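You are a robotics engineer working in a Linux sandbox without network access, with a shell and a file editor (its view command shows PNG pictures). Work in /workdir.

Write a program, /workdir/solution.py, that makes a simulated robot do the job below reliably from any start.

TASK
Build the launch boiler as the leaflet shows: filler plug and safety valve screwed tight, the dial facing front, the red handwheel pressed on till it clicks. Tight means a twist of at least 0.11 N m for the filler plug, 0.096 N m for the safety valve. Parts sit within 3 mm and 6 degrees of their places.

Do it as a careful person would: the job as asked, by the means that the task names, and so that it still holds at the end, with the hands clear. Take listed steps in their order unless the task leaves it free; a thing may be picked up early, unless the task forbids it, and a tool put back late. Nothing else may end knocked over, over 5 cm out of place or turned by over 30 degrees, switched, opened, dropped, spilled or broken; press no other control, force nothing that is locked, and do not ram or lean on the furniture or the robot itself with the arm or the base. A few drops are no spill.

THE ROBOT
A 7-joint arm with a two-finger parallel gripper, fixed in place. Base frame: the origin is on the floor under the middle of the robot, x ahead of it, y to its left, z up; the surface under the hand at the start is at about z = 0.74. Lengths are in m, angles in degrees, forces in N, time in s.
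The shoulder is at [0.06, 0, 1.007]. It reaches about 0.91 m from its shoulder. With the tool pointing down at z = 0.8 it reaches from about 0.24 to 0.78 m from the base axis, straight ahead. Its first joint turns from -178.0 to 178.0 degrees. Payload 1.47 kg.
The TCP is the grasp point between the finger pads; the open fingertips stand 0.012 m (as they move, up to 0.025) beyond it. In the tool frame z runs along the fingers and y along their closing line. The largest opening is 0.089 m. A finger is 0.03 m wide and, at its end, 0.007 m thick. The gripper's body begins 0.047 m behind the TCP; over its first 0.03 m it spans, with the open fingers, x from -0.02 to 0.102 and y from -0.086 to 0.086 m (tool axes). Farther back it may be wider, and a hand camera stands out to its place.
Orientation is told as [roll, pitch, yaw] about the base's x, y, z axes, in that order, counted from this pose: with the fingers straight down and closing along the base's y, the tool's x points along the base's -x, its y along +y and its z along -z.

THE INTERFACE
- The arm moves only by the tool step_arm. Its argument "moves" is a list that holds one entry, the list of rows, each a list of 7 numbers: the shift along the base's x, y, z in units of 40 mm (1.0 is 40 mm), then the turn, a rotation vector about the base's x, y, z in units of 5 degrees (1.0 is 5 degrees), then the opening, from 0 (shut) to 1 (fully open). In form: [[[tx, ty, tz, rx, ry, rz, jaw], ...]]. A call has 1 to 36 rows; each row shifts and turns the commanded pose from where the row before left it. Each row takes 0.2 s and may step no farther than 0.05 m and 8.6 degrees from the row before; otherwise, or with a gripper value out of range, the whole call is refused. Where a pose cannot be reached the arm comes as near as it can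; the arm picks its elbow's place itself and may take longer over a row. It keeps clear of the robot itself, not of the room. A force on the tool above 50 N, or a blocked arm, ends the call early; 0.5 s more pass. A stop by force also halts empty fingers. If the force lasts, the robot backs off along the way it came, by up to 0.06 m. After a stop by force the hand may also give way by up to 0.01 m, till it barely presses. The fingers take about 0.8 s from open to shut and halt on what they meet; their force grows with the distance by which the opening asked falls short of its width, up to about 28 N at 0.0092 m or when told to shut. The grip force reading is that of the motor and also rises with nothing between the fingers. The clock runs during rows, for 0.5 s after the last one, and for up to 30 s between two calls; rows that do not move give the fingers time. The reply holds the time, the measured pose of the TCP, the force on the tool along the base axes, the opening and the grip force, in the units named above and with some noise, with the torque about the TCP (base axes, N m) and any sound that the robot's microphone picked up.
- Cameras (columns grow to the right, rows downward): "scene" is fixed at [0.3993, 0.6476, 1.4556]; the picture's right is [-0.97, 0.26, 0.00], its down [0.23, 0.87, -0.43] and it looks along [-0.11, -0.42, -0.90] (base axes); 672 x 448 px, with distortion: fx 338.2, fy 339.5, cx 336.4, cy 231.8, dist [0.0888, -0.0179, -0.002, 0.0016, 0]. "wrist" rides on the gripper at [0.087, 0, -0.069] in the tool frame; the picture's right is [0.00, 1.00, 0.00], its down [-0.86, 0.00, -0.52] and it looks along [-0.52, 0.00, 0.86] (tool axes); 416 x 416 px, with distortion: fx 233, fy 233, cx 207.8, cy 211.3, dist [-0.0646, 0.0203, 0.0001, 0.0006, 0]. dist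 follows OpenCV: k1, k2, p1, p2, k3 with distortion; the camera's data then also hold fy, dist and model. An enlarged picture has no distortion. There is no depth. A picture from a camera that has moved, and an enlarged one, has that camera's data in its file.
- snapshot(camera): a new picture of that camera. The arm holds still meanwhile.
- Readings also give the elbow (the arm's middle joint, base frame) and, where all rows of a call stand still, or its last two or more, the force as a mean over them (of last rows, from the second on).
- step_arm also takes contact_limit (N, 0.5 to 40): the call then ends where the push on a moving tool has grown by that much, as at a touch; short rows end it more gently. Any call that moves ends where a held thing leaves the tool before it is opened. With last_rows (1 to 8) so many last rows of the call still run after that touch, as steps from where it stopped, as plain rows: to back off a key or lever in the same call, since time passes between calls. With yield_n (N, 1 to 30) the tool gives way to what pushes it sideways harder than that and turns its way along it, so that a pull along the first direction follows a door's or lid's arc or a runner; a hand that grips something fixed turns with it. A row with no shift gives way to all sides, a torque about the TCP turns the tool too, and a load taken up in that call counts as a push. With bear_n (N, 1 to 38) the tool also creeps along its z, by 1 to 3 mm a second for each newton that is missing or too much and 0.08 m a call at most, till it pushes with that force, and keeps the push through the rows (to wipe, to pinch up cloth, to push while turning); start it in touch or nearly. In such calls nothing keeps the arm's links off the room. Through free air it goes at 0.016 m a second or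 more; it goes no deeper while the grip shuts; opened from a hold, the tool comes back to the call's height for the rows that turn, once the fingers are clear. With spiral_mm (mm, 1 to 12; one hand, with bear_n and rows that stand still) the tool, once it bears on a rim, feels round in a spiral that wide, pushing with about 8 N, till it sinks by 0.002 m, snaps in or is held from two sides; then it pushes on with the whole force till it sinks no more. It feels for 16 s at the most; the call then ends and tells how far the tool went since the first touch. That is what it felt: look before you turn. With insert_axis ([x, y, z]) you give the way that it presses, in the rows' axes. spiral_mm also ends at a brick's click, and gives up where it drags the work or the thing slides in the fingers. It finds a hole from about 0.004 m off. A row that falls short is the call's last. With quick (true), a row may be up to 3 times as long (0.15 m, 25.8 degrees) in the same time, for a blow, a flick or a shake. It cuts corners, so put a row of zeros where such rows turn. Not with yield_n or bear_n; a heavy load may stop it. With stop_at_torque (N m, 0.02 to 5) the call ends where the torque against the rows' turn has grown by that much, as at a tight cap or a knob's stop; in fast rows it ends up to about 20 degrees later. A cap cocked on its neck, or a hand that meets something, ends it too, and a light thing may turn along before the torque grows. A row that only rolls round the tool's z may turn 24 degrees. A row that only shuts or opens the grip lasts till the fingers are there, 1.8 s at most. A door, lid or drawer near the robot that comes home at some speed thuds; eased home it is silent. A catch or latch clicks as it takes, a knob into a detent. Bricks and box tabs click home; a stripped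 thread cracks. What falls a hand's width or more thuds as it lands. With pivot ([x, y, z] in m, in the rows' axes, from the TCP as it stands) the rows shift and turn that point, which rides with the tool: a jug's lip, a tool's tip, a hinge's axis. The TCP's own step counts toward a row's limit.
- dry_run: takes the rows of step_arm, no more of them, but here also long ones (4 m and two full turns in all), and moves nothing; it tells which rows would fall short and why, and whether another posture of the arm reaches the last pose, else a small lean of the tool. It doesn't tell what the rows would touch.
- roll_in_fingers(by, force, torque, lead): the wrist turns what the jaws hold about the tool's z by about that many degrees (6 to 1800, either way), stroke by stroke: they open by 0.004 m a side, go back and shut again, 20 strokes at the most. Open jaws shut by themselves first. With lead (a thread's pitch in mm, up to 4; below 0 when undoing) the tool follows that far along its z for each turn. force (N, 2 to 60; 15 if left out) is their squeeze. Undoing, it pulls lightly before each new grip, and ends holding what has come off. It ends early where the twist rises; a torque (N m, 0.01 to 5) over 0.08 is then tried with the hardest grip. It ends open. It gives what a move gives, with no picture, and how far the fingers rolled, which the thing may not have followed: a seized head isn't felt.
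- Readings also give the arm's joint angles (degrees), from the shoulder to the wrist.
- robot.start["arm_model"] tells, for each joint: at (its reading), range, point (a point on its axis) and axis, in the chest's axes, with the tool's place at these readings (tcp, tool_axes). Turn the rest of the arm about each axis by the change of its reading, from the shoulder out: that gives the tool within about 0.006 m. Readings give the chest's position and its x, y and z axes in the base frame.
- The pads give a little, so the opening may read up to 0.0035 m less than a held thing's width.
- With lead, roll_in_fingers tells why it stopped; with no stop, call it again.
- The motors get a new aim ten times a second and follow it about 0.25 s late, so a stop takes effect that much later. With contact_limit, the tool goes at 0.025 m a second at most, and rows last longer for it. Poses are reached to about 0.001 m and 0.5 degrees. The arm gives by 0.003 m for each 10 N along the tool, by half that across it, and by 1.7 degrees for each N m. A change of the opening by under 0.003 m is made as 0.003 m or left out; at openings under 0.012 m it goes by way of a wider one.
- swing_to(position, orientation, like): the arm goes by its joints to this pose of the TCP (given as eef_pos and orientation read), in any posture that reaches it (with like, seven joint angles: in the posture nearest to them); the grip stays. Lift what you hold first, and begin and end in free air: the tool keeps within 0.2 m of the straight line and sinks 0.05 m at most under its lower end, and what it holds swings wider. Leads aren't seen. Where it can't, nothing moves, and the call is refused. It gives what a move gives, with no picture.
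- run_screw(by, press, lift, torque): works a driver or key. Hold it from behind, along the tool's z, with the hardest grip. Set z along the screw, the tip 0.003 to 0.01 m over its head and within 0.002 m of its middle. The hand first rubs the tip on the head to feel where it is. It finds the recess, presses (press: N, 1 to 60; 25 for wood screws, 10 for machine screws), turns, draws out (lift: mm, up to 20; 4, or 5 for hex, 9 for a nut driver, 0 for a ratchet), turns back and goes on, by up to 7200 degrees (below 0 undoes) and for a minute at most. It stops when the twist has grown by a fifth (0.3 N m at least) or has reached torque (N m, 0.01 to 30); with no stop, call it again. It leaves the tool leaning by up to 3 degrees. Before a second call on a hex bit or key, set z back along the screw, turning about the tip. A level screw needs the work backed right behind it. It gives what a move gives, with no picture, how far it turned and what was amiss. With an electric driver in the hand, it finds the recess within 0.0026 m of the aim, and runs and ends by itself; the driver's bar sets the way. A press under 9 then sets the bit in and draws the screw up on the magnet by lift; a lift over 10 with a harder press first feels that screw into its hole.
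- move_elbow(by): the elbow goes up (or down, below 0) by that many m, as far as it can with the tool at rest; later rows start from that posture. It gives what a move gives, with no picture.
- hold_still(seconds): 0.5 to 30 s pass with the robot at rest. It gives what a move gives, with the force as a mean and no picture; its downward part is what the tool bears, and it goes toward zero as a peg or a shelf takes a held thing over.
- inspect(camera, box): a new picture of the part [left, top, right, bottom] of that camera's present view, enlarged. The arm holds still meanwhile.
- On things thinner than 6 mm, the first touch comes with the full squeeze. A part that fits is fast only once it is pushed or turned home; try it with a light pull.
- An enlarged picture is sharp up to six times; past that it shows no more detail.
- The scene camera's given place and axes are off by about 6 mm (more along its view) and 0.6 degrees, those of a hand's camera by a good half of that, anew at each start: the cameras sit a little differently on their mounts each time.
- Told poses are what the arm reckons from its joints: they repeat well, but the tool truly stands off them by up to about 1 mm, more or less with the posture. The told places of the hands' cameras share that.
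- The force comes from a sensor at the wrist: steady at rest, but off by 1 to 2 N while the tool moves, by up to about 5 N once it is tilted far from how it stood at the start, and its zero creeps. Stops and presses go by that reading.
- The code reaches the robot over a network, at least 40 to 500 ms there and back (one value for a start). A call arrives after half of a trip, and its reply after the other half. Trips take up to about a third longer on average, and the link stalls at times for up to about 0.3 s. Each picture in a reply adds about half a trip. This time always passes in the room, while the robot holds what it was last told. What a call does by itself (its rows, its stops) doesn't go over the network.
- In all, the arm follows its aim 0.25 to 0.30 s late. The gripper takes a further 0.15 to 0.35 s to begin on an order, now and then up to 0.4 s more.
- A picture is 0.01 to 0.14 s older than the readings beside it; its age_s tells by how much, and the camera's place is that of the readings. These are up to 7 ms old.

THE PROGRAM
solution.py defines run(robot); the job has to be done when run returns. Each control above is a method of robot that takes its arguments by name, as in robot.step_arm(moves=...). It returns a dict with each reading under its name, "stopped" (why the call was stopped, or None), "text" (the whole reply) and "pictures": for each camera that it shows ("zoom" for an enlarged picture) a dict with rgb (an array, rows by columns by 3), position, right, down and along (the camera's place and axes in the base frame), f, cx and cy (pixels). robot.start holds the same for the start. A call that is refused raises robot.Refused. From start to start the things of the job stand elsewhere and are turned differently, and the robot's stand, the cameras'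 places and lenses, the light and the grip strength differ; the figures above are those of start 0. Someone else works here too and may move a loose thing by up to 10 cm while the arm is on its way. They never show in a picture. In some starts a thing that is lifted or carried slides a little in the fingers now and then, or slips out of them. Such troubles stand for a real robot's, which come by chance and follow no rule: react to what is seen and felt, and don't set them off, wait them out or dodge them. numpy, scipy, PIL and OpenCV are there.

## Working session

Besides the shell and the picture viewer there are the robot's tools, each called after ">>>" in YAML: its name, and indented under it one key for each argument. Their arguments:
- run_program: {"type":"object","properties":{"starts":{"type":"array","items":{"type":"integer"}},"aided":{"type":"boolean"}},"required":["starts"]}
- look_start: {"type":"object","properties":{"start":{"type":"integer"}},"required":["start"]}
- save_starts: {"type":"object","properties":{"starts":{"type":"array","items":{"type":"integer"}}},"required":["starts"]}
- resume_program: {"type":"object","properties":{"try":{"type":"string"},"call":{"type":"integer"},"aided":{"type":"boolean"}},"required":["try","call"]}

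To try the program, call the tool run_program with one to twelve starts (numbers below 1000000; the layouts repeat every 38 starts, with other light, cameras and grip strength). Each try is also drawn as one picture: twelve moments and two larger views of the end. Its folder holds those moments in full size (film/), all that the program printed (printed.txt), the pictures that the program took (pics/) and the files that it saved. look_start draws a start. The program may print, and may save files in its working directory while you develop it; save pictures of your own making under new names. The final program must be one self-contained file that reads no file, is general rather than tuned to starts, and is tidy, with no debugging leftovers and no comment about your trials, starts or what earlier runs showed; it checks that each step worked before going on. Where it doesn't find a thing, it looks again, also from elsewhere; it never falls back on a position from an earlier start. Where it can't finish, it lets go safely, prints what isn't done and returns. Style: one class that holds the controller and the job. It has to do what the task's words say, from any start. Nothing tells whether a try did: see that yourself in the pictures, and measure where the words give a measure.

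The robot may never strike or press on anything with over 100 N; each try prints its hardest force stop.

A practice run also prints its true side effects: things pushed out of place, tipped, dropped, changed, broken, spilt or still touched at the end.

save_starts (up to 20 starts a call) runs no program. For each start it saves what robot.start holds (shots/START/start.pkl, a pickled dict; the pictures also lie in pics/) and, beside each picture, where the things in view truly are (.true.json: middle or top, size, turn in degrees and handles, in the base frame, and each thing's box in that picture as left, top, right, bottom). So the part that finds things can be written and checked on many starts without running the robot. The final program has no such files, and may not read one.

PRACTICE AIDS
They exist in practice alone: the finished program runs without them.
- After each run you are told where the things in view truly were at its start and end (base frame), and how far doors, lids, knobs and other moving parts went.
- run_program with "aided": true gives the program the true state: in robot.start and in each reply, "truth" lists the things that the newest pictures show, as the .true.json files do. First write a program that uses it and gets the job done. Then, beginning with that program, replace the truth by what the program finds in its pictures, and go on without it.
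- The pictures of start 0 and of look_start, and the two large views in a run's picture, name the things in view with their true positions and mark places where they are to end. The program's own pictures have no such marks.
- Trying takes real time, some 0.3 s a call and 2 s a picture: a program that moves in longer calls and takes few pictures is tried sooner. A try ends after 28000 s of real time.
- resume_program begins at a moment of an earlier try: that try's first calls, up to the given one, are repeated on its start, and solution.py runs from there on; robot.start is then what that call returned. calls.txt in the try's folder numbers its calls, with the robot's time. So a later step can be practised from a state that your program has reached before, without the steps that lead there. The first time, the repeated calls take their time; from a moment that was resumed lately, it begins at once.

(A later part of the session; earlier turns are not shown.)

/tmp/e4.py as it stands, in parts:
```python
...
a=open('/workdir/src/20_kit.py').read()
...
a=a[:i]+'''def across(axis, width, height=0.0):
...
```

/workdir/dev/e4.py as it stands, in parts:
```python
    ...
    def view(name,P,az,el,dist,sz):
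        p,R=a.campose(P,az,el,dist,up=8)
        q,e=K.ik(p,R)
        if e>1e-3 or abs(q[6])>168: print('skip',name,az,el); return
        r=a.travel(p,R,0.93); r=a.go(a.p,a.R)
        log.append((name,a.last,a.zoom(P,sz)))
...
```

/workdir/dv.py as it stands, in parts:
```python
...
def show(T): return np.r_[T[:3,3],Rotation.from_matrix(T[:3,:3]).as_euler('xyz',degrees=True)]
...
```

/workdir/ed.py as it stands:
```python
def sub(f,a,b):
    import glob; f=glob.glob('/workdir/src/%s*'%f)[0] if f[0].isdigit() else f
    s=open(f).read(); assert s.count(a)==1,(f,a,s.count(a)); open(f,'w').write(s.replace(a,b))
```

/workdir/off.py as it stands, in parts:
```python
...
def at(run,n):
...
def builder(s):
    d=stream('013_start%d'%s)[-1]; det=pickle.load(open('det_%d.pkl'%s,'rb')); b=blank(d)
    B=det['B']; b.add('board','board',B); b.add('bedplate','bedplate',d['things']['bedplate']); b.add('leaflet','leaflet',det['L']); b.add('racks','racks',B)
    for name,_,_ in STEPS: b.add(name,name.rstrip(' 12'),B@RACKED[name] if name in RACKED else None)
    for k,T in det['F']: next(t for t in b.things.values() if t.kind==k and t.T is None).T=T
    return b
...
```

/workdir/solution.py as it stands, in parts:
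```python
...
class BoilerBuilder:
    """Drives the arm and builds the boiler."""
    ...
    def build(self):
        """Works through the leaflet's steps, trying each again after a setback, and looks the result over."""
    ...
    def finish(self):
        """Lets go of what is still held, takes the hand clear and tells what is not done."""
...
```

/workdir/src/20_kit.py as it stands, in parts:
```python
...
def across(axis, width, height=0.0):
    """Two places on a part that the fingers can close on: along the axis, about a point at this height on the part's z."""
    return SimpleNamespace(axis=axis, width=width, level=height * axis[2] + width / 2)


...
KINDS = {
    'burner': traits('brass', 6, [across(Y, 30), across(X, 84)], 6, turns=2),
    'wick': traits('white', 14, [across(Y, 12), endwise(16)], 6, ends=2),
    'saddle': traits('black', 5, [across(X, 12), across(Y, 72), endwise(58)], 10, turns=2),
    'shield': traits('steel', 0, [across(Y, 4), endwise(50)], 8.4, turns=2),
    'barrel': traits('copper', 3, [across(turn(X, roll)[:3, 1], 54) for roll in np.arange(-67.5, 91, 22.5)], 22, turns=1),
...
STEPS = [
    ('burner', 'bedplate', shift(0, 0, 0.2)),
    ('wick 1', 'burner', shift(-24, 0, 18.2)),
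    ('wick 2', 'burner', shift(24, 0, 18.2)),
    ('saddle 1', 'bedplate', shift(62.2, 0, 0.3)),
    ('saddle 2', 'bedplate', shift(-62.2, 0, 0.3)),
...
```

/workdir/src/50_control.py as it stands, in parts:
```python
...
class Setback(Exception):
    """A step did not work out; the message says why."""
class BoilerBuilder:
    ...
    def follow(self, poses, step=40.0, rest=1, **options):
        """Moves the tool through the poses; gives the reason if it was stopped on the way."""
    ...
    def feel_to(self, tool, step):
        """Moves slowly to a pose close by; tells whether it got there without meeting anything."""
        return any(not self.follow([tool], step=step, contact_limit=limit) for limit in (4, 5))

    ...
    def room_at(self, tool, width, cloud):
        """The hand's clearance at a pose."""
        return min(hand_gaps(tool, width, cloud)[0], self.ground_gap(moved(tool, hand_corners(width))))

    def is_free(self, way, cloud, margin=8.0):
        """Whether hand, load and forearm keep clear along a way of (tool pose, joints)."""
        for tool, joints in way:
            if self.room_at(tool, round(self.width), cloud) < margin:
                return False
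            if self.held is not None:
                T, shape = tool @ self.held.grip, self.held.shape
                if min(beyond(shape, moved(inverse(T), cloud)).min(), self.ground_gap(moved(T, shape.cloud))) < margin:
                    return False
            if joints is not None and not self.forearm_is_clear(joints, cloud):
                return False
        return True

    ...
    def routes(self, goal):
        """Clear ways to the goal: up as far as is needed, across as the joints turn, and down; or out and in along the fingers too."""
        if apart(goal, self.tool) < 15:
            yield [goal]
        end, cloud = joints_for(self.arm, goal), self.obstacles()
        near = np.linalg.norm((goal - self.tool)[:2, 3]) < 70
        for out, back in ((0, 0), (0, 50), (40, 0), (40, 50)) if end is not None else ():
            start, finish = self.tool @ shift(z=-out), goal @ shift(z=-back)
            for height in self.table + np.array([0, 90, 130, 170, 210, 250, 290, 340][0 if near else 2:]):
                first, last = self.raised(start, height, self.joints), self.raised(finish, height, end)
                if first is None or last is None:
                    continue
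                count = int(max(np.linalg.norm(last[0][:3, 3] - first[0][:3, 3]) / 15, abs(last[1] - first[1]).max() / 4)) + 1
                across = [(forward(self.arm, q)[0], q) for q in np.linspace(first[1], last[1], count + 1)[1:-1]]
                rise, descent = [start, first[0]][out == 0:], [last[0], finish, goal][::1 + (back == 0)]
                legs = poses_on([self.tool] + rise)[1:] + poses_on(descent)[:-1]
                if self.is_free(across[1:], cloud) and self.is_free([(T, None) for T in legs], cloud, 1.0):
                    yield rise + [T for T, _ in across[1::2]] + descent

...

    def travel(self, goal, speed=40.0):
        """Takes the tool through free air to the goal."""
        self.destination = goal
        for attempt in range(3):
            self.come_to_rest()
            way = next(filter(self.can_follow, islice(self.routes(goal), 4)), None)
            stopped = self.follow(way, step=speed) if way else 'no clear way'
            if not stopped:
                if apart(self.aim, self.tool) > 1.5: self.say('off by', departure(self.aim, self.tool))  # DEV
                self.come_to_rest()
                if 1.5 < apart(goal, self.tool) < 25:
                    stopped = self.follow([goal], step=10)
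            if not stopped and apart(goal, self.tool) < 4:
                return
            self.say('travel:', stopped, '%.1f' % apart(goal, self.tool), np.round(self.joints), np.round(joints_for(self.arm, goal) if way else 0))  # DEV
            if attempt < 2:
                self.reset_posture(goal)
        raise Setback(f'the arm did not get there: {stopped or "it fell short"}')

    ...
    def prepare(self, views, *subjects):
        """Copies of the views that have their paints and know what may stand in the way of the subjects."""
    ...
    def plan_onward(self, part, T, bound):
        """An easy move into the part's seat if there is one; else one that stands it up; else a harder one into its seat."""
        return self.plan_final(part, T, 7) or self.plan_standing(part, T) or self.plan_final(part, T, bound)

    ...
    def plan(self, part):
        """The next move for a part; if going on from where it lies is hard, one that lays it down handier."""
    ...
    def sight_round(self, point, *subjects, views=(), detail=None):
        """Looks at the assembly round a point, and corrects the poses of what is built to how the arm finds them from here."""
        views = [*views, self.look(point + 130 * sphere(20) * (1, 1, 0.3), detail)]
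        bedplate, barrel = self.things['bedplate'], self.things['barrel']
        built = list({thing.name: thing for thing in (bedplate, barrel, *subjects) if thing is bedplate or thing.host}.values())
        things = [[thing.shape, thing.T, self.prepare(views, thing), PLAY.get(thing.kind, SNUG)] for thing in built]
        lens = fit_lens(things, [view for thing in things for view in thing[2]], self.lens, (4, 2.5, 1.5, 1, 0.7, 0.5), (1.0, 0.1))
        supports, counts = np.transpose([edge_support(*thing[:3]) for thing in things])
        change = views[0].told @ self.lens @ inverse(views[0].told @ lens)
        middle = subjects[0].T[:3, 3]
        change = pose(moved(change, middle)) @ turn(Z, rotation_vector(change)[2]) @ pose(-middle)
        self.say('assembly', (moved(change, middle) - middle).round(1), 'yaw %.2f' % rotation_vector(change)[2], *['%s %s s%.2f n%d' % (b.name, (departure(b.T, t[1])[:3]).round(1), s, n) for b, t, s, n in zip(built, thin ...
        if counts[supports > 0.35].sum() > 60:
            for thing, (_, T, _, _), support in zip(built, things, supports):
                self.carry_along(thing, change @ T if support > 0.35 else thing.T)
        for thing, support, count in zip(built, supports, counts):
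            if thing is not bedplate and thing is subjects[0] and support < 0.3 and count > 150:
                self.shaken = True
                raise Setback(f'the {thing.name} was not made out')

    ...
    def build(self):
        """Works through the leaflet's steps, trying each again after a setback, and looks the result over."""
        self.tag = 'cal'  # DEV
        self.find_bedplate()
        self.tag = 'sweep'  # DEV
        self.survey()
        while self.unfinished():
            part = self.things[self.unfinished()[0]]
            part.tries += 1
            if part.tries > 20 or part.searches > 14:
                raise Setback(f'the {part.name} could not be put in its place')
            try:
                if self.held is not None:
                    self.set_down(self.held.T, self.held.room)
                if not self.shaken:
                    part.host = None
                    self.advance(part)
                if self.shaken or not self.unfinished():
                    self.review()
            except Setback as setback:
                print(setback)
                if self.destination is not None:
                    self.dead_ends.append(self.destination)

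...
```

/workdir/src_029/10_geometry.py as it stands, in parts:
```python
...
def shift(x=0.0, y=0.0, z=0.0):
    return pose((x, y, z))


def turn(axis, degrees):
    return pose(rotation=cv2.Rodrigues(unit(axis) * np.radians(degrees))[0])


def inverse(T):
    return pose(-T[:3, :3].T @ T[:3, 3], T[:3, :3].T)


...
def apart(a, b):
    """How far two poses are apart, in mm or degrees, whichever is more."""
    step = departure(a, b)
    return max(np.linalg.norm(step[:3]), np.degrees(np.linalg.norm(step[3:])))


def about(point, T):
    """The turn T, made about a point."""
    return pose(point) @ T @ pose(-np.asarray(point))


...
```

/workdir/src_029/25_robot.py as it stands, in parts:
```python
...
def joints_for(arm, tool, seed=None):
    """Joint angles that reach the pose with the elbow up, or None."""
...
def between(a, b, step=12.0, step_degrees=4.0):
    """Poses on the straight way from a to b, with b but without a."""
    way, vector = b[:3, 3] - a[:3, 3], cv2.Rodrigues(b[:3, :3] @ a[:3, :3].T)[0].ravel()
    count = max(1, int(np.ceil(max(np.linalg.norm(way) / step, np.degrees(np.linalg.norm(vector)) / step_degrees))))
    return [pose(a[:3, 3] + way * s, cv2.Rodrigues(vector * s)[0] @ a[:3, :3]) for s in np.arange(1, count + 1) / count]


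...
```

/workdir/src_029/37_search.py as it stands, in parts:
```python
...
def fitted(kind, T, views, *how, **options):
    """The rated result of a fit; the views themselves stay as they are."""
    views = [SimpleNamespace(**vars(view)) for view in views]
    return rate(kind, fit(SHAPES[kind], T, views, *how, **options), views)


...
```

View /workdir/v/a.png

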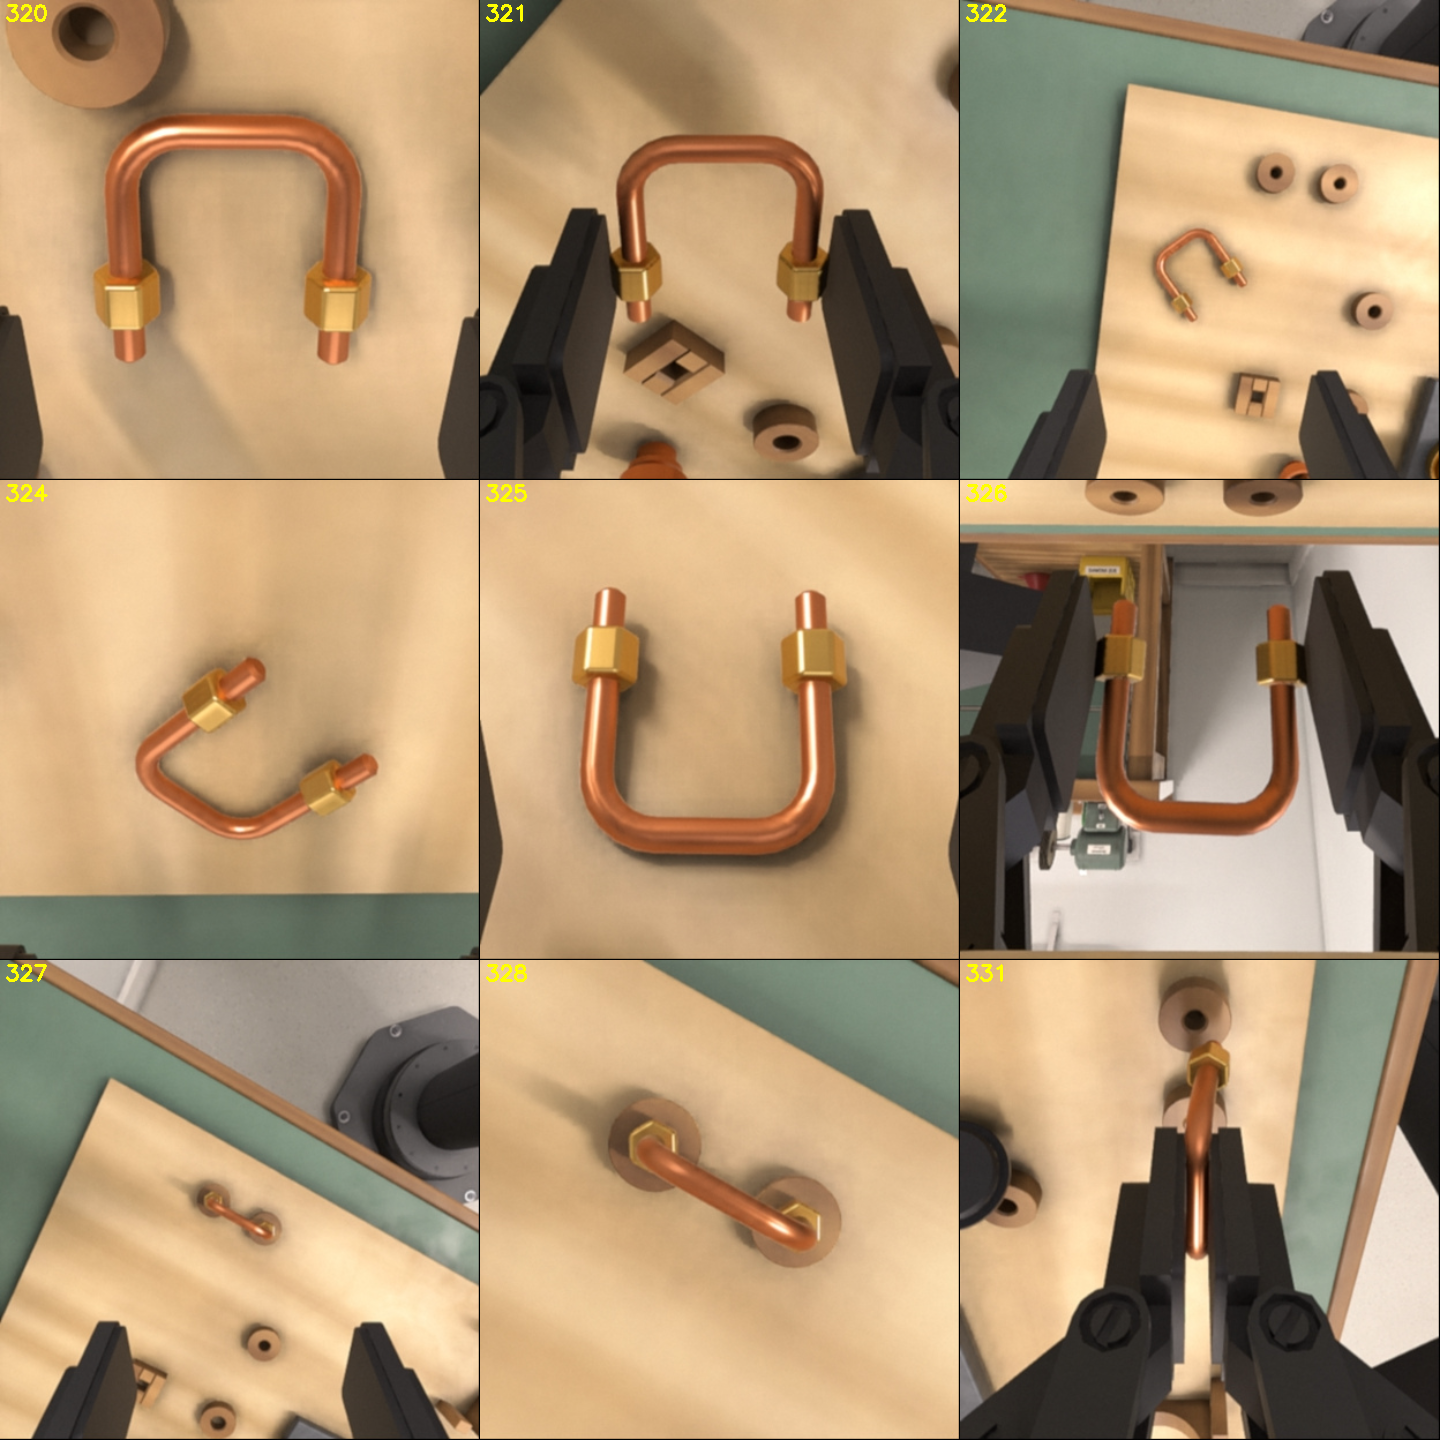

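```bash
cd /workdir && cat > t82.py <<'EOF'
from off import *
b=at('030_start234',331); p=b.held; v=b.view(331); own=b.prepare([v],p); T=b.tool@p.grip
print('grip',show(p.grip),'T',show(inverse(b.things['board'].T)@T))
res=[]
for z in range(0,24,4):
  for roll in (-12,12,-6,6):
   for pitch in (0,-15,15):
    G=T@shift(z=-z)@about((0,0,46.4),turn(X,roll)@turn(Y,pitch))
    one=fitted('bend',G,own,(3,1.5,1,0.7,0.5),(2,1,3,5,5,2))
    res.append((round(float(one.support),2),one.count,show(inverse(T@shift(z=46.4))@one.T@shift(z=46.4))))
for r in sorted(res,key=lambda r:-r[0])[:8]: print(r)
EOF
python3 t82.py; grep -H "in hand" -A2 runs/02[6-9]*/log.txt | grep -i "bend" | head -0; for f in runs/02[89]*/log.txt runs/030*/log.txt; do awk -v f=$f '/plan bend final/{g=1} /in hand/&&g{print f, $0; g=0}' $f; done | cut -c6-130
```

```text
grip [ -0.06   0.    46.29 180.     0.   180.  ] T [ 296.7  -167.56   34.07    0.35    0.53  179.67]
(0.81, 108, array([  0.75,  -0.13, -19.76,   6.01, -14.23,  -0.99]))
(0.79, 95, array([ -1.97,  -0.19, -17.32,   6.57, -16.7 ,  -1.35]))
(0.67, 95, array([  2.09,  -0.53, -11.24,   6.52,   1.81,   0.48]))
(0.63, 95, array([  0.33,  -0.51, -11.89,   6.14, -14.66,  -0.39]))
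(0.63, 109, array([  1.99,  -0.15, -19.48,   6.45,   1.82,  -0.2 ]))
(0.62, 97, array([-0.08, -0.65, -8.2 ,  6.53, -0.15,  0.49]))
(0.62, 106, array([  0.49,  -0.22, -16.45,   6.4 ,   0.53,  -0.32]))
(0.61, 92, array([ -2.61,  -0.66,  -9.26,   6.77, -17.3 ,  -1.11]))
028_start216/log.txt [1382 2835s p268] in hand s0.73 (0.0 -0.7 0.0 | -0.2 0.0 0.1)
028_start217/log.txt [1016 2009s p194] in hand s0.84 (-0.3 -0.3 -1.4 | 0.1 -2.9 -0.0)
028_start218/log.txt [1105 2171s p193] in hand s0.75 (0.0 -0.1 -0.5 | 0.4 -2.5 -0.1)
028_start219/log.txt [1025 2062s p182] in hand s0.72 (-0.2 -0.0 -2.7 | 0.2 -7.4 -0.1)
028_start220/log.txt [876 1764s p153] in hand s0.79 (-0.1 -0.6 -0.2 | -0.1 -0.0 0.1)
028_start221/log.txt [952 1936s p163] in hand s0.66 (0.0 -0.7 -0.1 | 0.0 0.0 -0.1)
028_start222/log.txt [946 2044s p165] in hand s0.74 (0.1 -0.6 0.2 | -0.2 0.0 0.1)
028_start223/log.txt [1034 2028s p201] in hand s0.79 (0.0 -0.1 0.7 | 0.3 -3.6 -0.1)
028_start225/log.txt [1236 2648s p211] in hand s0.82 (-0.0 0.4 -0.0 | 0.1 -0.0 -0.1)
028_start226/log.txt [1043 2180s p199] in hand s0.78 (-0.0 -0.0 -0.2 | 0.0 -3.0 0.1)
028_start227/log.txt [916 1742s p159] in hand s0.75 (0.1 0.5 2.5 | -0.1 -17.4 0.0)
028_start227/log.txt [1014 1890s p175] in hand s0.63 (0.0 -0.4 0.1 | -0.2 0.0 0.3)
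029_start228/log.txt [1421 2788s p309] in hand s0.95 (-0.1 -0.1 1.2 | -0.1 0.0 0.0)
029_start229/log.txt [1721 3640s p405] in hand s0.66 (0.0 -0.7 3.0 | 0.1 -0.0 -0.1)
029_start231/log.txt [1980 3855s p432] in hand s0.68 (-0.2 -0.2 0.7 | -0.4 -3.4 0.3)
029_start232/log.txt [1926 3621s p451] in hand s0.87 (-1.4 -0.1 0.3 | 0.1 -0.6 0.2)
029_start233/log.txt [2299 5020s p506] in hand s0.86 (-0.3 -0.0 -0.9 | 0.1 -0.0 0.0)
029_start261/log.txt [2089 4051s p434] in hand s0.85 (0.1 -0.7 1.8 | 0.2 -5.4 0.2)
029_start262/log.txt [1503 3502s p308] in hand s0.83 (-0.3 -0.1 0.8 | 0.2 0.1 0.1)
030_start234/log.txt [1639 3040s p321] in hand s0.88 (-0.1 0.1 1.7 | 0.0 0.0 -0.1)
030_start234/log.txt [1749 3230s p331] in hand s0.56 (-0.0 0.3 -0.1 | -0.1 -0.0 0.1)
030_start234/log.txt [1911 3533s p352] in hand s0.70 (-0.1 -0.4 -0.2 | 0.0 -0.0 0.0)
030_start234/log.txt [1974 3632s p364] in hand s0.48 (-0.0 -0.1 -0.1 | -0.0 -0.0 -0.1)
030_start234/log.txt [2031 3721s p376] in hand s0.78 (0.1 0.1 -0.3 | -0.2 -1.9 0.1)
030_start234/log.txt [2093 3814s p388] in hand s0.90 (-0.1 -0.2 -0.0 | -0.1 -0.0 0.2)
030_start234/log.txt [2156 3915s p400] in hand s0.69 (-0.1 -0.5 -0.1 | -0.2 -0.0 0.3)
030_start235/log.txt [1374 2550s p264] in hand s0.94 (-0.2 -0.0 -0.0 | 0.0 -0.0 -0.1)
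030_start235/log.txt [1500 2732s p303] in hand s0.76 (-0.0 0.0 -1.1 | 0.2 -3.9 -0.1)
```

```bash
cd /workdir && cp -r src src_030 && python3 - <<'EOF'
from ed import sub
sub('50','''    def is_free(self, way, cloud, margin=8.0):
        """Whether hand, load and forearm keep clear along a way of (tool pose, joints)."""
        for tool, joints in way:
            if self.room_at(tool, round(self.width), cloud) < margin:
                return False
            if self.held is not None:
                T, shape = tool @ self.held.grip, self.held.shape
''','''    def is_free(self, way, cloud, margin=8.0, sag=0):
        """Whether hand, load and forearm keep clear along a way of (tool pose, joints), also if the load sags so far."""
        for tool, joints in way:
            if self.room_at(tool, round(self.width), cloud) < margin:
                return False
            for lower in {0, sag} if self.held is not None else ():
                T, shape = shift(z=-lower) @ tool @ self.held.grip, self.held.shape
''')
sub('50','''        for out, back in ((0, 0), (0, 50), (40, 0), (40, 50)) if end is not None else ():
''','''        for sag, out, back in product((0,) if self.held is None else (18, 0), (0, 40), (0, 50)) if end is not None else ():
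''')
sub('50','''if self.is_free(across[1:], cloud) and self.is_free''','''if self.is_free(across[1:], cloud, sag=sag) and self.is_free''')
sub('50','''    def travel(self, goal, speed=40.0):
''','''    def go_along(self, way, speed):
        """Follows a way; with a load, which may have slid down in the fingers, its last stretch is felt out."""
        part = self.held
        if part is None or len(way) == 1:
            return self.follow(way, step=speed)
        stopped = self.follow(way[:-1] + between(*way[-2:], 2.0)[-10:][:1], step=speed)
        if not stopped and not self.feel_to(way[-1], 4) and apart(way[-1], self.tool) > 2.5:
            self.follow([shift(z=25) @ self.tool], step=4)
            part.grip, self.shaken = inverse(self.tool) @ shift(z=-12) @ self.tool @ part.grip, True
            raise Setback(f'the {part.name} touched something on the way')
        return stopped

    def travel(self, goal, speed=40.0):
''')
sub('50',"stopped = self.follow(way, step=speed) if way else 'no clear way'","stopped = self.go_along(way, speed) if way else 'no clear way'")
sub('50',"next(filter(self.can_follow, islice(self.routes(goal), 4)), None)","next(filter(self.can_follow, islice(self.routes(goal), 8)), None)")
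sub('50',"if thing is not bedplate and thing is subjects[0] and support < 0.3 and count > 150:","if thing is not bedplate and any(thing is subject for subject in subjects) and support < 0.3 and count > 100:")
sub('50',"if part.tries > 20 or part.searches > 14:","if part.tries > 16 or part.searches > 14:")
EOF
grep -h "assembly" runs/02[6-9]*/log.txt runs/030_start235/log.txt | python3 -c "
import sys,re,collections
d=collections.defaultdict(list)
for l in sys.stdin:
    for m in re.finditer(r'(separator top|separator|barrel|burner|dome|funnel) \[[^\]]*\] s([0-9.]+) n(\d+)',l): d[m[1]].append((float(m[2]),int(m[3])))
for k,v in d.items(): print(k,len(v),[x for x in sorted(v) if x[1]>100][:8])
"; grep "assembly" runs/030_start234/log.txt | grep "separator top" | cut -c1-220 | head -8; grep "sits separator" runs/030_start234/log.txt | cut -c1-120 | head -12; grep -h -B1 -A1 "force on the tool changed" runs/02[78]*/log.txt | cut -c1-130 | grep -B1 "force on the tool" | grep -v "force on\|^--" | awk '{print $4,$5}' | sort | uniq -c | sort -rn | head
```

```text
burner 185 [(0.6, 374), (0.6, 428), (0.6, 540), (0.61, 585), (0.62, 360), (0.63, 371), (0.63, 415), (0.64, 373)]
barrel 1432 [(0.37, 398), (0.37, 452), (0.38, 435), (0.39, 382), (0.39, 474), (0.41, 283), (0.41, 356), (0.41, 400)]
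dome 208 [(0.47, 103), (0.5, 195), (0.51, 201), (0.52, 208), (0.54, 184), (0.56, 196), (0.56, 198), (0.57, 123)]
separator 89 [(0.66, 314), (0.66, 352), (0.66, 359), (0.67, 357), (0.67, 384), (0.68, 326), (0.69, 272), (0.7, 216)]
separator top 55 [(0.56, 247), (0.56, 253), (0.56, 255), (0.57, 225), (0.57, 227), (0.57, 245), (0.57, 256), (0.58, 335)]
funnel 87 [(0.48, 378), (0.53, 157), (0.54, 150), (0.55, 110), (0.56, 369), (0.58, 383), (0.59, 167), (0.59, 169)]
[1912 3533s p353] assembly [-1.7 -2.  -0.4] yaw 0.04 bedplate [ 0. -0. -0.] s0.61 n289 barrel [0.3 0.1 0. ] s0.54 n266 separator top [ 0. -0.  0.] s0.12 n478
[1975 3632s p365] assembly [-1.  -0.5  0.2] yaw -0.01 bedplate [ 0. -0. -0.] s0.78 n249 barrel [-0.2  0.   0. ] s0.43 n144 separator top [ 0. -0.  0.] s0.13 n467
[2032 3721s p377] assembly [-0.5 -0.9 -0.9] yaw 0.01 bedplate [-0. -0. -0.] s0.67 n214 barrel [-0.6  0.   0. ] s0.32 n86 separator top [-0.  0. -0.] s0.08 n434
[2094 3814s p389] assembly [-0.2 -1.6 -0.6] yaw 0.01 bedplate [ 0. -0. -0.] s0.56 n163 barrel [-0.5 -0.   0. ] s0.33 n18 separator top [-0. -0. -0.] s0.23 n370
[2157 3915s p401] assembly [-0.6  0.1 -0.1] yaw -0.02 bedplate [ 0. -0. -0.] s0.76 n246 barrel [0.2 0.  0. ] s0.54 n153 separator top [ 0. -0.  0.] s0.11 n470
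[1474 2748s p271] sits separator s0.82 n262 best 0.82 (0.0 0.2 -0.4 | -0.2 0.3 -3.0)
[1520 2827s p279] sits separator top s0.92 n259 best 0.92 (0.4 0.2 0.2 | 0.0 0.3 4.4)
[1562 2872s p298] sits separator s0.83 n90 best 0.85 (0.0 2.7 3.8 | 5.4 -1.0 -1.8)
[1563 2872s p299] sits separator top s0.89 n280 best 0.89 (-0.1 0.0 -0.2 | -0.1 -0.2 -1.6)
[2295 4134s p436] sits separator s0.52 n90 best 0.52 (-0.1 -0.1 1.0 | 0.2 -0.4 0.2)
[2296 4134s p437] sits separator top s0.21 n220 best 0.21 (-0.1 1.1 2.8 | 5.7 -0.6 -0.0)
[2310 4155s p447] sits separator top s0.11 n109 best 0.16 (0.0 1.1 2.6 | 5.8 0.2 0.0)
[2320 4160s p454] sits separator top s0.17 n217 best 0.17 (0.1 -1.1 1.7 | -6.3 0.3 -0.2)
[2680 5004s p509] sits separator s0.28 n261 best 0.29 (0.2 2.6 4.5 | 5.3 0.1 -0.5)
[2693 5025s p518] sits separator s0.17 n146 best 0.36 (-0.0 2.7 4.1 | 5.8 -0.1 -0.1)
[2703 5030s p524] sits separator s0.26 n217 best 0.35 (0.1 2.7 3.7 | 7.2 0.3 0.0)
      7 assembly [
      4 assembly [0.2
      3 assembly [0.8
      2 assembly [0.5
      2 assembly [-0.2
      1 push (258.8
      1 push (249.3
      1 assembly [0.7
      1 assembly [0.3
      1 assembly [0.1
```

```bash
cd /workdir && python3 - <<'EOF'
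from ed import sub
sub('50',"and support < 0.3 and count > 100:","and support < 0.3 and count > 150:")
EOF
cat > t83.py <<'EOF'
from off import *
import time
for s in map(int,sys.argv[1:]):
    b=builder(s); out=[]
    for name,host,seat in STEPS:
        p=b.things[name]; plan=b.plan_onward(p,p.T,14)
        if plan is not None and plan.spin is not None:
            b.tool=b.aim=shift(z=39)@plan.start@inverse(plan.grip); b.joints=joints_for(b.arm,b.tool); b.width=plan.width; p.grip=plan.grip; b.held=p
            if b.joints is not None:
                goal=shift(z=KINDS[p.kind].entry+12)@plan.goal@inverse(plan.grip); t=time.time()
                way=next(b.routes(goal),None); leg=between(*way[-2:],2.0)
                out.append('%s top%.0f last%.0f felt%.0f %.1fs'%(name[:6],way[-2][2,3]-b.table,np.linalg.norm((way[-1]-way[-2])[:3,3]),apart(leg[-10:][0],goal),time.time()-t))
            b.held=None
        p.T=b.things[host].T@seat; p.host=host
    print(s,' | '.join(out),flush=True)
EOF
python3 t83.py 0 3 5 & python3 t83.py 7 17 32; wait; cat src/10_geometry.py | head -40; python3 -m pyflakes --version
```

```text
0 burner top130 last55 felt18 0.5s | wick 1 top130 last36 felt17 0.4s | wick 2 top130 last37 felt17 0.3s | saddle top170 last75 felt18 0.3s | saddle top130 last34 felt17 0.1s | shield top170 last76 felt18 0.3s | shield top170 last76 felt18 0.3s | barrel top170 last32 felt17 0.2s | plug top210 last38 felt18 0.7s | valve top210 last28 felt17 0.5s | dome top210 last37 felt18 0.7s | dial top250 last68 felt18 1.1s | separa top250 last163 felt18 1.0s | separa top170 last32 felt18 0.5s | bend top210 last47 felt18 0.4s | funnel top290 last48 felt18 0.8s
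7 burner top130 last55 felt18 0.8s | wick 1 top130 last34 felt17 0.3s | wick 2 top130 last36 felt18 0.3s | saddle top170 last74 felt18 0.4s | saddle top130 last35 felt17 0.2s | shield top170 last76 felt18 1.0s | shield top170 last76 felt18 0.6s | barrel top170 last32 felt17 0.4s | valve top210 last28 felt17 1.1s | dome top210 last37 felt17 0.5s | dial top250 last69 felt18 0.7s | separa top290 last205 felt18 1.2s | separa top170 last29 felt18 0.3s | bend top210 last46 felt17 0.6s | funnel top250 last31 felt17 0.8s | funnel top290 last47 felt18 1.9s
3 burner top130 last53 felt18 0.3s | wick 1 top130 last37 felt17 0.3s | wick 2 top130 last36 felt17 0.2s | saddle top170 last74 felt18 0.3s | saddle top130 last35 felt17 0.1s | shield top170 last76 felt18 0.7s | shield top170 last76 felt18 0.7s | barrel top170 last32 felt17 0.3s | plug top210 last37 felt18 0.6s | valve top210 last28 felt17 0.8s | dome top210 last37 felt17 1.1s | dial top250 last69 felt18 0.9s | wheel top250 last54 felt18 1.6s | separa top210 last111 felt18 0.8s | separa top170 last31 felt18 0.8s | bend top210 last46 felt17 0.4s | funnel top250 last31 felt17 0.9s
17 wick 1 top130 last36 felt17 0.2s | wick 2 top170 last74 felt18 0.2s | saddle top170 last75 felt18 0.2s | saddle top130 last35 felt17 0.1s | shield top170 last76 felt18 0.6s | shield top170 last76 felt18 0.6s | barrel top170 last32 felt17 0.2s | valve top210 last28 felt17 1.4s | dome top210 last35 felt17 0.8s | dial top250 last69 felt18 1.0s | separa top250 last151 felt18 0.7s | separa top170 last32 felt18 0.2s | bend top210 last47 felt17 0.4s | funnel top250 last31 felt17 1.5s | funnel top290 last47 felt18 0.5s
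5 burner top170 last93 felt18 0.6s | wick 1 top170 last73 felt18 0.3s | wick 2 top130 last36 felt17 0.2s | saddle top170 last75 felt18 0.3s | saddle top130 last38 felt18 0.5s | shield top170 last76 felt18 0.3s | shield top170 last76 felt18 0.3s | barrel top170 last32 felt17 0.2s | plug top210 last61 felt18 0.5s | valve top210 last28 felt17 0.4s | dome top210 last37 felt17 1.0s | dial top250 last68 felt18 0.6s | separa top210 last72 felt18 0.8s | bend top210 last47 felt17 0.5s | funnel top250 last31 felt18 0.9s
32 burner top130 last55 felt18 0.8s | wick 1 top170 last81 felt18 0.3s | wick 2 top130 last36 felt17 0.1s | saddle top170 last74 felt18 0.3s | saddle top130 last39 felt17 0.1s | shield top170 last76 felt18 0.4s | shield top170 last76 felt18 0.6s | barrel top170 last32 felt17 0.2s | plug top210 last55 felt18 0.6s | valve top210 last28 felt17 0.6s | dome top210 last37 felt17 0.6s | dial top250 last69 felt18 1.1s | separa top250 last151 felt18 1.3s | separa top170 last28 felt18 0.3s | bend top210 last46 felt17 0.4s | funnel top250 last31 felt17 1.2s | funnel top290 last48 felt17 1.4s
"""Builds the launch boiler of the leaflet.

Every part has a small solid model. Poses are found by fitting the models' edges to pictures
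of the hand camera, grips are chosen by testing the hand against the models, and each part is
looked at before it is taken, while it is held and after it is set in.
Lengths are in mm and angles in degrees; poses are 4 x 4 matrices.
"""
from collections import Counter
from functools import lru_cache
from itertools import islice, product
from types import SimpleNamespace

import cv2
import numpy as np
from scipy.spatial import cKDTree
from scipy.spatial.transform import Rotation
from scipy.special import expit

X, Y, Z = np.eye(3)
CORNERS = np.array(list(np.ndindex(2, 2, 2)), bool)


# ------------------------------------------------------------------ poses

def unit(v):
    v = np.asarray(v, float)
    return v / np.maximum(np.linalg.norm(v, axis=-1, keepdims=True), 1e-12)


def pose(position=(0, 0, 0), rotation=None):
    T = np.eye(4)
    T[:3, 3] = position
    if rotation is not None:
        T[:3, :3] = rotation
    return T


def shift(x=0.0, y=0.0, z=0.0):
    return pose((x, y, z))
python3.13: No module named pyflakes
```

```bash
cd /workdir && cat > dev/final_run.py <<'EOF'


def run(robot):
    builder = BoilerBuilder(robot)
    try:
        builder.build()
    except (Setback, robot.Refused) as reason:
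        print(reason)
    finally:
        builder.finish()
EOF
cat > mkfinal.sh <<'EOF'
cat src/*.py | grep -v '# DEV$' | cat - dev/final_run.py > solution.py
python3 lint.py
EOF
cat > lint.py <<'EOF'
import ast,re,builtins,collections
src=open('solution.py').read(); tree=ast.parse(src)
words=collections.Counter(re.findall(r'[A-Za-z_]\w*',src))
for n in ast.walk(tree):
    if isinstance(n,(ast.FunctionDef,ast.ClassDef)) and words[n.name]<2 and n.name not in('run','__init__'): print('unused def',n.name)
    if isinstance(n,ast.alias) and words[(n.asname or n.name).split('.')[0]]<2: print('unused import',n.name)
    if isinstance(n,ast.FunctionDef):
        st={x.id for x in ast.walk(n) if isinstance(x,ast.Name) and isinstance(x.ctx,ast.Store)}|{a.arg for a in n.args.args}
        ld={x.id for x in ast.walk(n) if isinstance(x,ast.Name) and isinstance(x.ctx,ast.Load)}
        if st-ld-{'_','self'}: print('unused in',n.name,st-ld-{'_','self'})
top={t.id for n in tree.body if isinstance(n,ast.Assign) for x in n.targets for t in ast.walk(x) if isinstance(t,ast.Name)}
print('unused const',[t for t in top if words[t]<2])
ns={}; exec(compile(src,'solution.py','exec'),ns)
for n in ast.walk(tree):
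    if isinstance(n,ast.FunctionDef) and (n in tree.body or any(n in c.body for c in tree.body if isinstance(c,ast.ClassDef))):
        st={x.id for x in ast.walk(n) if isinstance(x,ast.Name) and isinstance(x.ctx,ast.Store)}|{a.arg for a in ast.walk(n) if isinstance(a,ast.arg)}|{f.name for f in ast.walk(n) if isinstance(f,(ast.FunctionDef,ast.ExceptHandler))}
        und={x.id for x in ast.walk(n) if isinstance(x,ast.Name)}-st-set(ns)-set(dir(builtins))
        if und: print('undefined in',n.name,und)
at=lambda ctx:{x.attr for x in ast.walk(tree) if isinstance(x,ast.Attribute) and isinstance(x.value,ast.Name) and x.value.id=='self' and isinstance(x.ctx,ctx)}
print('self attrs undefined',at(ast.Load)-at(ast.Store)-set(dir(ns['BoilerBuilder'])),'unread',at(ast.Store)-at(ast.Load))
print(len(src.splitlines()),'lines; longest',max(map(len,src.splitlines())), 'DEV' in src, re.findall(r'\bopen\(|pickle|truth',src))
EOF
sh mkfinal.sh; grep -n "#" solution.py | grep -v -- "-----" | cut -c1-170; grep -n "print(" solution.py; awk 'length>135' solution.py | wc -l
```

```text
unused const []
self attrs undefined set() unread set()
2334 lines; longest 139 False []
313:# Until the table has been looked over, the arm stays clear of this cover over the parts and the leaflet.
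315:# The middle and the half sizes of the room that the boiler takes up, in the board's frame.
386:# The leaflet's steps in their order: each part, what it sits on, and where.
409:# How far (mm along x, y, z; degrees about them) a built part may be from where it is thought to be.
412:# How far a part stands over its place until it is screwed or pressed home, and the twists (N m) that count as tight.
415:# The parts that start in holders of their own, and where those are on the board.
1703:                # The wheel looks much the same from both sides, so it is taken to lie the way up that it last did.
1615:                print(setback)
2064:            print(setback)
2282:                print(f'the {name} seems to be out of its place')
2306:                print(setback)
2316:            print(setback)
2323:            print(setback)
2324:        print('not done: ' + ', '.join(self.unfinished()) if self.unfinished() else 'the boiler is built')
2332:        print(reason)
3
```

```bash
cd /workdir && cat src/30_vision.py src/35_finding.py | grep -v "# DEV$" | head -270
```

```text
# ------------------------------------------------------------------ pictures

PACKING = {np.dtype(np.uint8): 255, np.dtype(np.int16): 4096}


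def stitched(tiles):
    """Enlarged pictures from one place, evened out in brightness and joined into one."""
    f = tiles[0]['f']
    spans = [((np.array([(0, 0), t['rgb'].shape[1::-1]]) - (t['cx'], t['cy'])) * f / t['f']) for t in tiles]
    low, high = np.min(spans, axis=(0, 1)), np.max(spans, axis=(0, 1))
    rgb = np.zeros((*np.round(high - low).astype(int)[::-1], 3), np.float32)
    for tile, span in zip(tiles, spans):
        part = cv2.warpAffine(tile['rgb'].astype(np.float32), np.c_[np.eye(2) * f / tile['f'], span[0] - low],
                              rgb.shape[1::-1], borderValue=(np.nan,) * 3)
        both = (rgb[..., 1] > 0) & (part[..., 1] > 20) & (part[..., 1] < 230)
        if both.sum() > 200:
            part *= np.median(rgb[both, 1] / part[both, 1])
        rgb = np.where(np.isnan(part), rgb, part)
    return {**tiles[0], 'rgb': rgb, 'cx': -low[0], 'cy': -low[1]}


def packed(image, kind=np.uint8):
    """An image in whole numbers, which take less room; `sample` reads it back."""
    return np.rint(image * PACKING[np.dtype(kind)]).astype(kind)


def make_view(picture, lens):
    """An undistorted picture with its camera; `lens` is the correction to the camera's told pose."""
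    told = pose(np.array(picture['position']) * 1000,
                Rotation.from_matrix(np.array([picture[k] for k in ('right', 'down', 'along')]).T).as_matrix())
    rgb = cv2.GaussianBlur(picture['rgb'].astype(np.float32), (0, 0), 0.7)
    red, green, blue = np.log(rgb + 25).transpose(2, 0, 1)
    tones = packed(np.dstack([(red + green + blue) / 3, 1.5 * (red - green), 1.2 * (green - blue)]), np.int16)
    return SimpleNamespace(filled=rgb.max(2) > 0, tones=tones, told=told, T=told @ lens, f=picture['f'],
                           centre=np.array([picture['cx'], picture['cy']]), size=np.array(rgb.shape[1::-1]),
                           blockers=[], open=None, paints=None, play=1e-4)


def project(view, points):
    p = (np.asarray(points) - view.T[:3, 3]) @ view.T[:3, :3]
    return p[..., :2] / np.maximum(p[..., 2:], 1.0) * view.f + view.centre


def onto_level(view, pixels, height):
    """Where the rays through the pixels meet a level plane."""
    pixels = np.asarray(pixels, float)
    rays = np.concatenate([(pixels - view.centre) / view.f, np.ones_like(pixels[..., :1])], -1) @ view.T[:3, :3].T
    return view.T[:3, 3] + rays * (height - view.T[2, 3]) / np.minimum(rays[..., 2:], -1e-3)


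def in_sight(view, points, margin=3):
    pixels = project(view, points)
    seen = ((pixels > margin) & (pixels < view.size - 1 - margin)).all(1)
    for shape, T in view.blockers:
        back = inverse(T)
        eye, p = moved(back, view.T[:3, 3]), moved(back, points)
        near = seen & (np.linalg.norm(np.cross(unit(p - eye), shape.middle - eye), axis=1) < shape.reach)
        if near.any():
            seen[near] = ~hidden(shape, eye, p[near])
    return seen


def sample(image, pixels):
    pixels = pixels.astype(np.float32)
    values = cv2.remap(image, pixels[..., 0], pixels[..., 1], cv2.INTER_LINEAR, borderMode=cv2.BORDER_REPLICATE)
    return values / np.float32(PACKING[image.dtype])


def edges_in_view(shape, T, view):
    points, tangents = visible_edges(shape, moved(inverse(T), view.T[:3, 3]))
    world = moved(T, points)
    slant = np.linalg.norm(np.cross(tangents @ T[:3, :3].T, unit(world - view.T[:3, 3])), axis=1)
    seen = in_sight(view, world) & (slant > 0.25)
    return points[seen], tangents[seen]


def common_shift(merit, across):
    """The one shift in the picture, in steps of the search lines, that brings most of the model onto edges."""
    half = merit.shape[1] // 2
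    shifts = np.mgrid[-half:half + 1, -half:half + 1].reshape(2, -1).T
    shifts = shifts[np.linalg.norm(shifts, axis=1) <= half]
    some = slice(None, None, 1 + len(merit) // 250)
    wide = cv2.GaussianBlur(cv2.dilate(merit[some].astype(np.float32) ** 2, np.ones((1, 3))), (5, 1), 0)
    total = np.take_along_axis(wide, np.rint(across[some] @ shifts.T).astype(int) + half, 1).mean(0)
    return shifts[(total * (1 - 0.1 * (shifts ** 2).sum(1) / half ** 2)).argmax()]


def match_edges(view, T, points, tangents, reach):
    """Looks across each model edge, up to `reach` mm, for the picture's edge.

    Gives the gaps in mm, their weights, and how the gaps change with the thing's and the camera's pose."""
    C = inverse(view.T) @ T
    p, t = moved(C, points), tangents @ C[:3, :3].T
    pixels = p[:, :2] / p[:, 2:] * view.f + view.centre
    along = unit(t[:, :2] * p[:, 2:] - p[:, :2] * t[:, 2:])
    across = np.c_[-along[:, 1], along[:, 0]]
    pixel_size = p[:, 2] / view.f
    spread = max(reach / np.median(pixel_size), 1.5)
    stride = max(1.0, spread / 16)
    steps = np.arange(-np.ceil(spread / stride) - 2, np.ceil(spread / stride) + 3) * stride
    line = pixels[:, None] + steps[None, :, None] * across[:, None]
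    side = max(1.5, min(4.0, 0.5 / np.median(pixel_size))) * along[:, None]
    strips = [sample(view.tones, line + k * side) for k in (-1, 0, 1)]
    strip = sum(strips) / 3
    strength = np.linalg.norm(strip[:, 2:] - strip[:, :-2], axis=2)
    slant = np.linalg.norm(strips[2] - strips[0], axis=2)[:, 1:-1] / np.linalg.norm(side[0])
    left, here, right = strength[:, :-2], strength[:, 1:-1], strength[:, 2:]
    merit = here / (here + 0.1) * (here >= left) * (here > right) * (slant[:, 1:-1] < 0.6 * here + 0.01)
    off = steps[2:-2] if reach < 2.5 else 2.5 * (steps[2:-2] - (across @ common_shift(merit, across) * stride)[:, None])
    best = (merit * np.exp(-(off / (0.7 * spread)) ** 2)).argmax(1)
    pick = np.arange(len(best)), best
    fine = 0.5 * (right[pick] - left[pick]) / np.maximum(2 * here[pick] - left[pick] - right[pick], 1e-6)
    gaps = (steps[2:-2][best] + np.clip(fine, -0.5, 0.5) * stride) * pixel_size
    push = np.c_[across, -(across * p[:, :2]).sum(1) / p[:, 2]]
    own = push @ C[:3, :3]
    return SimpleNamespace(gaps=gaps, weights=merit[pick], pixel_size=pixel_size,
                           by_thing=np.c_[own, np.cross(points, own)], by_camera=-np.c_[push, np.cross(p, push)])


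def robust(match, reach):
    scale = np.maximum(0.35 * reach, 0.6 * match.pixel_size)
    return match.weights / (1 + (match.gaps / scale) ** 2) ** 2


def fit(shape, T, views, reaches=(3, 2, 1.2, 0.7, 0.5), give=(5, 5, 5, 10, 10, 10), about=None):
    """Moves the model onto its edges in the views, and each view sideways as far as its play allows.

    `give` is the model's freedom (mm, degrees) along its own axes, or along those of the frame `about`."""
    own = np.eye(4) if about is None else inverse(about) @ T
    R = own[:3, :3]
    carry = np.block([[R, np.cross(own[:3, 3], R.T).T], [0 * R, R]]) / np.r_[give[:3], np.radians(give[3:])][:, None]
    stiffness = np.diag(np.r_[np.zeros(6), np.repeat([view.play for view in views], 2) ** -2.0])
    stiffness[:6, :6] = carry.T @ carry
    start, slips = T, np.zeros(2 * len(views))
    for reach in reaches:
        seen = [(view, *edges_in_view(shape, T, view)) for view in views]
        for _ in range(3):
            H, g = stiffness.copy(), -stiffness @ np.r_[departure(start, T), slips]
            for k, (view, points, tangents) in enumerate(seen):
                if len(points) > 5:
                    m, columns = match_edges(view, T, points, tangents, reach), np.r_[0:6, 6 + 2 * k, 7 + 2 * k]
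                    J, w = np.c_[m.by_thing, m.by_camera[:, :2]], robust(m, reach) / (0.4 + m.pixel_size) ** 2
                    H[np.ix_(columns, columns)] += (J.T * w) @ J
                    g[columns] += (J.T * w) @ m.gaps
            step = np.linalg.solve(H, g)
            T, slips = nudged(T, step[:6]), slips + step[6:]
            for view, slip in zip(views, step[6:].reshape(-1, 2)):
                view.T = view.T @ shift(*slip)
    return T


def edge_support(shape, T, views):
    """The share of the model's edges in sight that lie on an edge of the pictures, and their number."""
    found = count = 0
    for view in views:
        points, tangents = edges_in_view(shape, T, view)
        if len(points) > 5:
            m = match_edges(view, T, points, tangents, 0.7)
            found += (np.minimum(m.weights / 0.4, 1) * (abs(m.gaps) < 0.35 + 0.5 * m.pixel_size)).sum()
            count += len(points)
    return found / max(count, 1), count


def fit_lens(things, views, lens, reaches, play=(4.0, 0.5)):
    """Fits the camera's seat on the hand together with the things, each a [shape, pose, views, give] list."""
    for view in views:
        view.T = view.told @ lens
    gives = np.array([np.repeat(play, 3)] + [thing[3] for thing in things], float) * np.repeat((1, np.pi / 180), 3)
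    starts = [lens] + [thing[1] for thing in things]
    for reach in reaches:
        seen = [[(view, *edges_in_view(shape, T, view)) for view in own] for shape, T, own, _ in things]
        for _ in range(3):
            H = np.diag(gives.ravel() ** -2)
            g = -H @ np.concatenate([departure(start, T) for start, T in zip(starts, [lens] + [thing[1] for thing in things])])
            for k, (_, T, _, _) in enumerate(things):
                columns = np.r_[0:6, 6 + 6 * k:12 + 6 * k]
                for view, points, tangents in seen[k]:
                    if len(points) > 5:
                        m = match_edges(view, T, points, tangents, reach)
                        J, w = np.c_[m.by_camera, m.by_thing], robust(m, reach) / (0.2 + m.pixel_size) ** 2
                        H[np.ix_(columns, columns)] += (J.T * w) @ J
                        g[columns] += (J.T * w) @ m.gaps
            step = np.linalg.solve(H, g)
            lens = nudged(lens, step[:6])
            for view in views:
                view.T = view.told @ lens
            for k, thing in enumerate(things):
                thing[1] = nudged(thing[1], step[6 + 6 * k:12 + 6 * k])
    return lens


# ------------------------------------------------------------------ finding things

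PAINTS = ('brass', 'copper', 'black', 'white', 'red', 'steel')


def top_view(view, frame, xs, ys, image, mask):
    """An image of the view laid onto the plane z = 0 of the frame, and where the mask leaves it in sight."""
    grid = np.stack([*np.meshgrid(xs, ys), np.zeros((len(ys), len(xs)))], -1)
    pixels = project(view, moved(frame, grid))
    return sample(image, pixels), (moved(inverse(view.T) @ frame, grid)[..., 2] > 1) & (sample(mask, pixels) > 0.99)


def uncovered(view, solids, margin, paints=PAINTS):
    """A mask of where the picture shows none of the (shape, pose) pairs' faces that have one of the paints."""
    mask = np.pad(view.filled[1:-1, 1:-1], 1) * np.uint8(255)
    for shape, T in solids:
        for face in project(view, moved(T, shape.faces[np.isin(shape.paints, paints)])):
            cv2.fillConvexPoly(mask, face.clip(-20000, 20000).astype(np.int32), 0)
    return cv2.erode(mask, np.ones((2 * margin + 1,) * 2, np.uint8))


def open_pixels(view):
    """A mask of where the picture is not covered by the hand."""
    if view.open is None:
        view.open = uncovered(view, view.blockers[:1], 5)
    return view.open


def tints(view, wood):
    """How much lighter, redder and yellower than the board each pixel is."""
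    return np.moveaxis(view.tones / np.float32(PACKING[view.tones.dtype]) - wood, -1, 0)


def board_guess(view, near, span, yaws, step):
    """The pose near the given one at which the bright, warm board with the dark bedplate on it stands out best."""
    xs, ys = np.arange(-370, 455, step), np.arange(-245, 150, step)
    pattern = np.zeros((len(ys), len(xs)), np.float32)
    for shape, value in ((SHAPES['board'], 1), (SHAPES['bedplate'], -0.5)):
        pattern[np.ix_((ys > shape.low[1]) & (ys < shape.high[1]), (xs > shape.low[0]) & (xs < shape.high[0]))] = value
    best = (-np.inf, None)
    for yaw in yaws:
        frame = near @ turn(Z, yaw)
        tones, seen = top_view(view, frame, *(np.arange(v[0] - span, v[-1] + span, step) for v in (xs, ys)),
                               view.tones, open_pixels(view))
        tones = tones - np.median(tones[seen], axis=0)
        wood = (np.tanh((tones[..., 1] - 0.05) / 0.1) + tones[..., 0]) * seen
        score = cv2.matchTemplate(wood.astype(np.float32), pattern - pattern.mean(), cv2.TM_CCORR)
        row, column = np.unravel_index(score.argmax(), score.shape)
        if score.max() > best[0]:
            best = (score.max(), frame @ shift(column * step - span, row * step - span))
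    return best[1]


def leaflet_guess(views, board, wood):
    """The pose of the leaflet, which leans back behind the board: where its white rim borders on something else."""
    rim = [(x, 5) for x in np.linspace(-205, 205, 14)] + [(s * 205, z) for s in (1, -1) for z in np.linspace(20, 150, 6)]
    outside = [(x, -7) for x in np.linspace(-205, 205, 14)] + [(s * 218, z) for s in (1, -1) for z in np.linspace(20, 150, 6)]
    lean = turn(X, -30)
    spots = moved(lean, np.insert(np.array(rim + outside), 1, 0, axis=1))
    places = moved(board, [(x, y, -BOARD_THICKNESS) for x in range(-300, 400, 8) for y in range(120, 380, 6)])
    papers = []
    for view in views:
        light, red, yellow = tints(view, wood)
        paper = expit((-0.1 - yellow) / 0.03) * expit((red + 0.29) / 0.03) * expit((light + 0.7) / 0.1)
        papers.append(np.dstack([packed(paper), open_pixels(view)]))
    best = (-np.inf, None)
    for yaw in np.arange(-40, 41, 2.5):
        R = (board @ turn(Z, yaw))[:3, :3]
        score = 0
        for view, paper in zip(views, papers):
            values = sample(paper, project(view, places[:, None] + spots @ R.T))
            on, off = np.split(values, 2, axis=1)
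            score = score + ((on[..., 0] - off[..., 0]) * on[..., 1] * off[..., 1]).sum(1)
        if score.max() > best[0]:
            best = (score.max(), pose(places[score.argmax()], R) @ lean)
    return best[1]
```

```bash
cd /workdir && cp -r src src_031 && cp solution.py final_031.py
```

```text
(no output)
```

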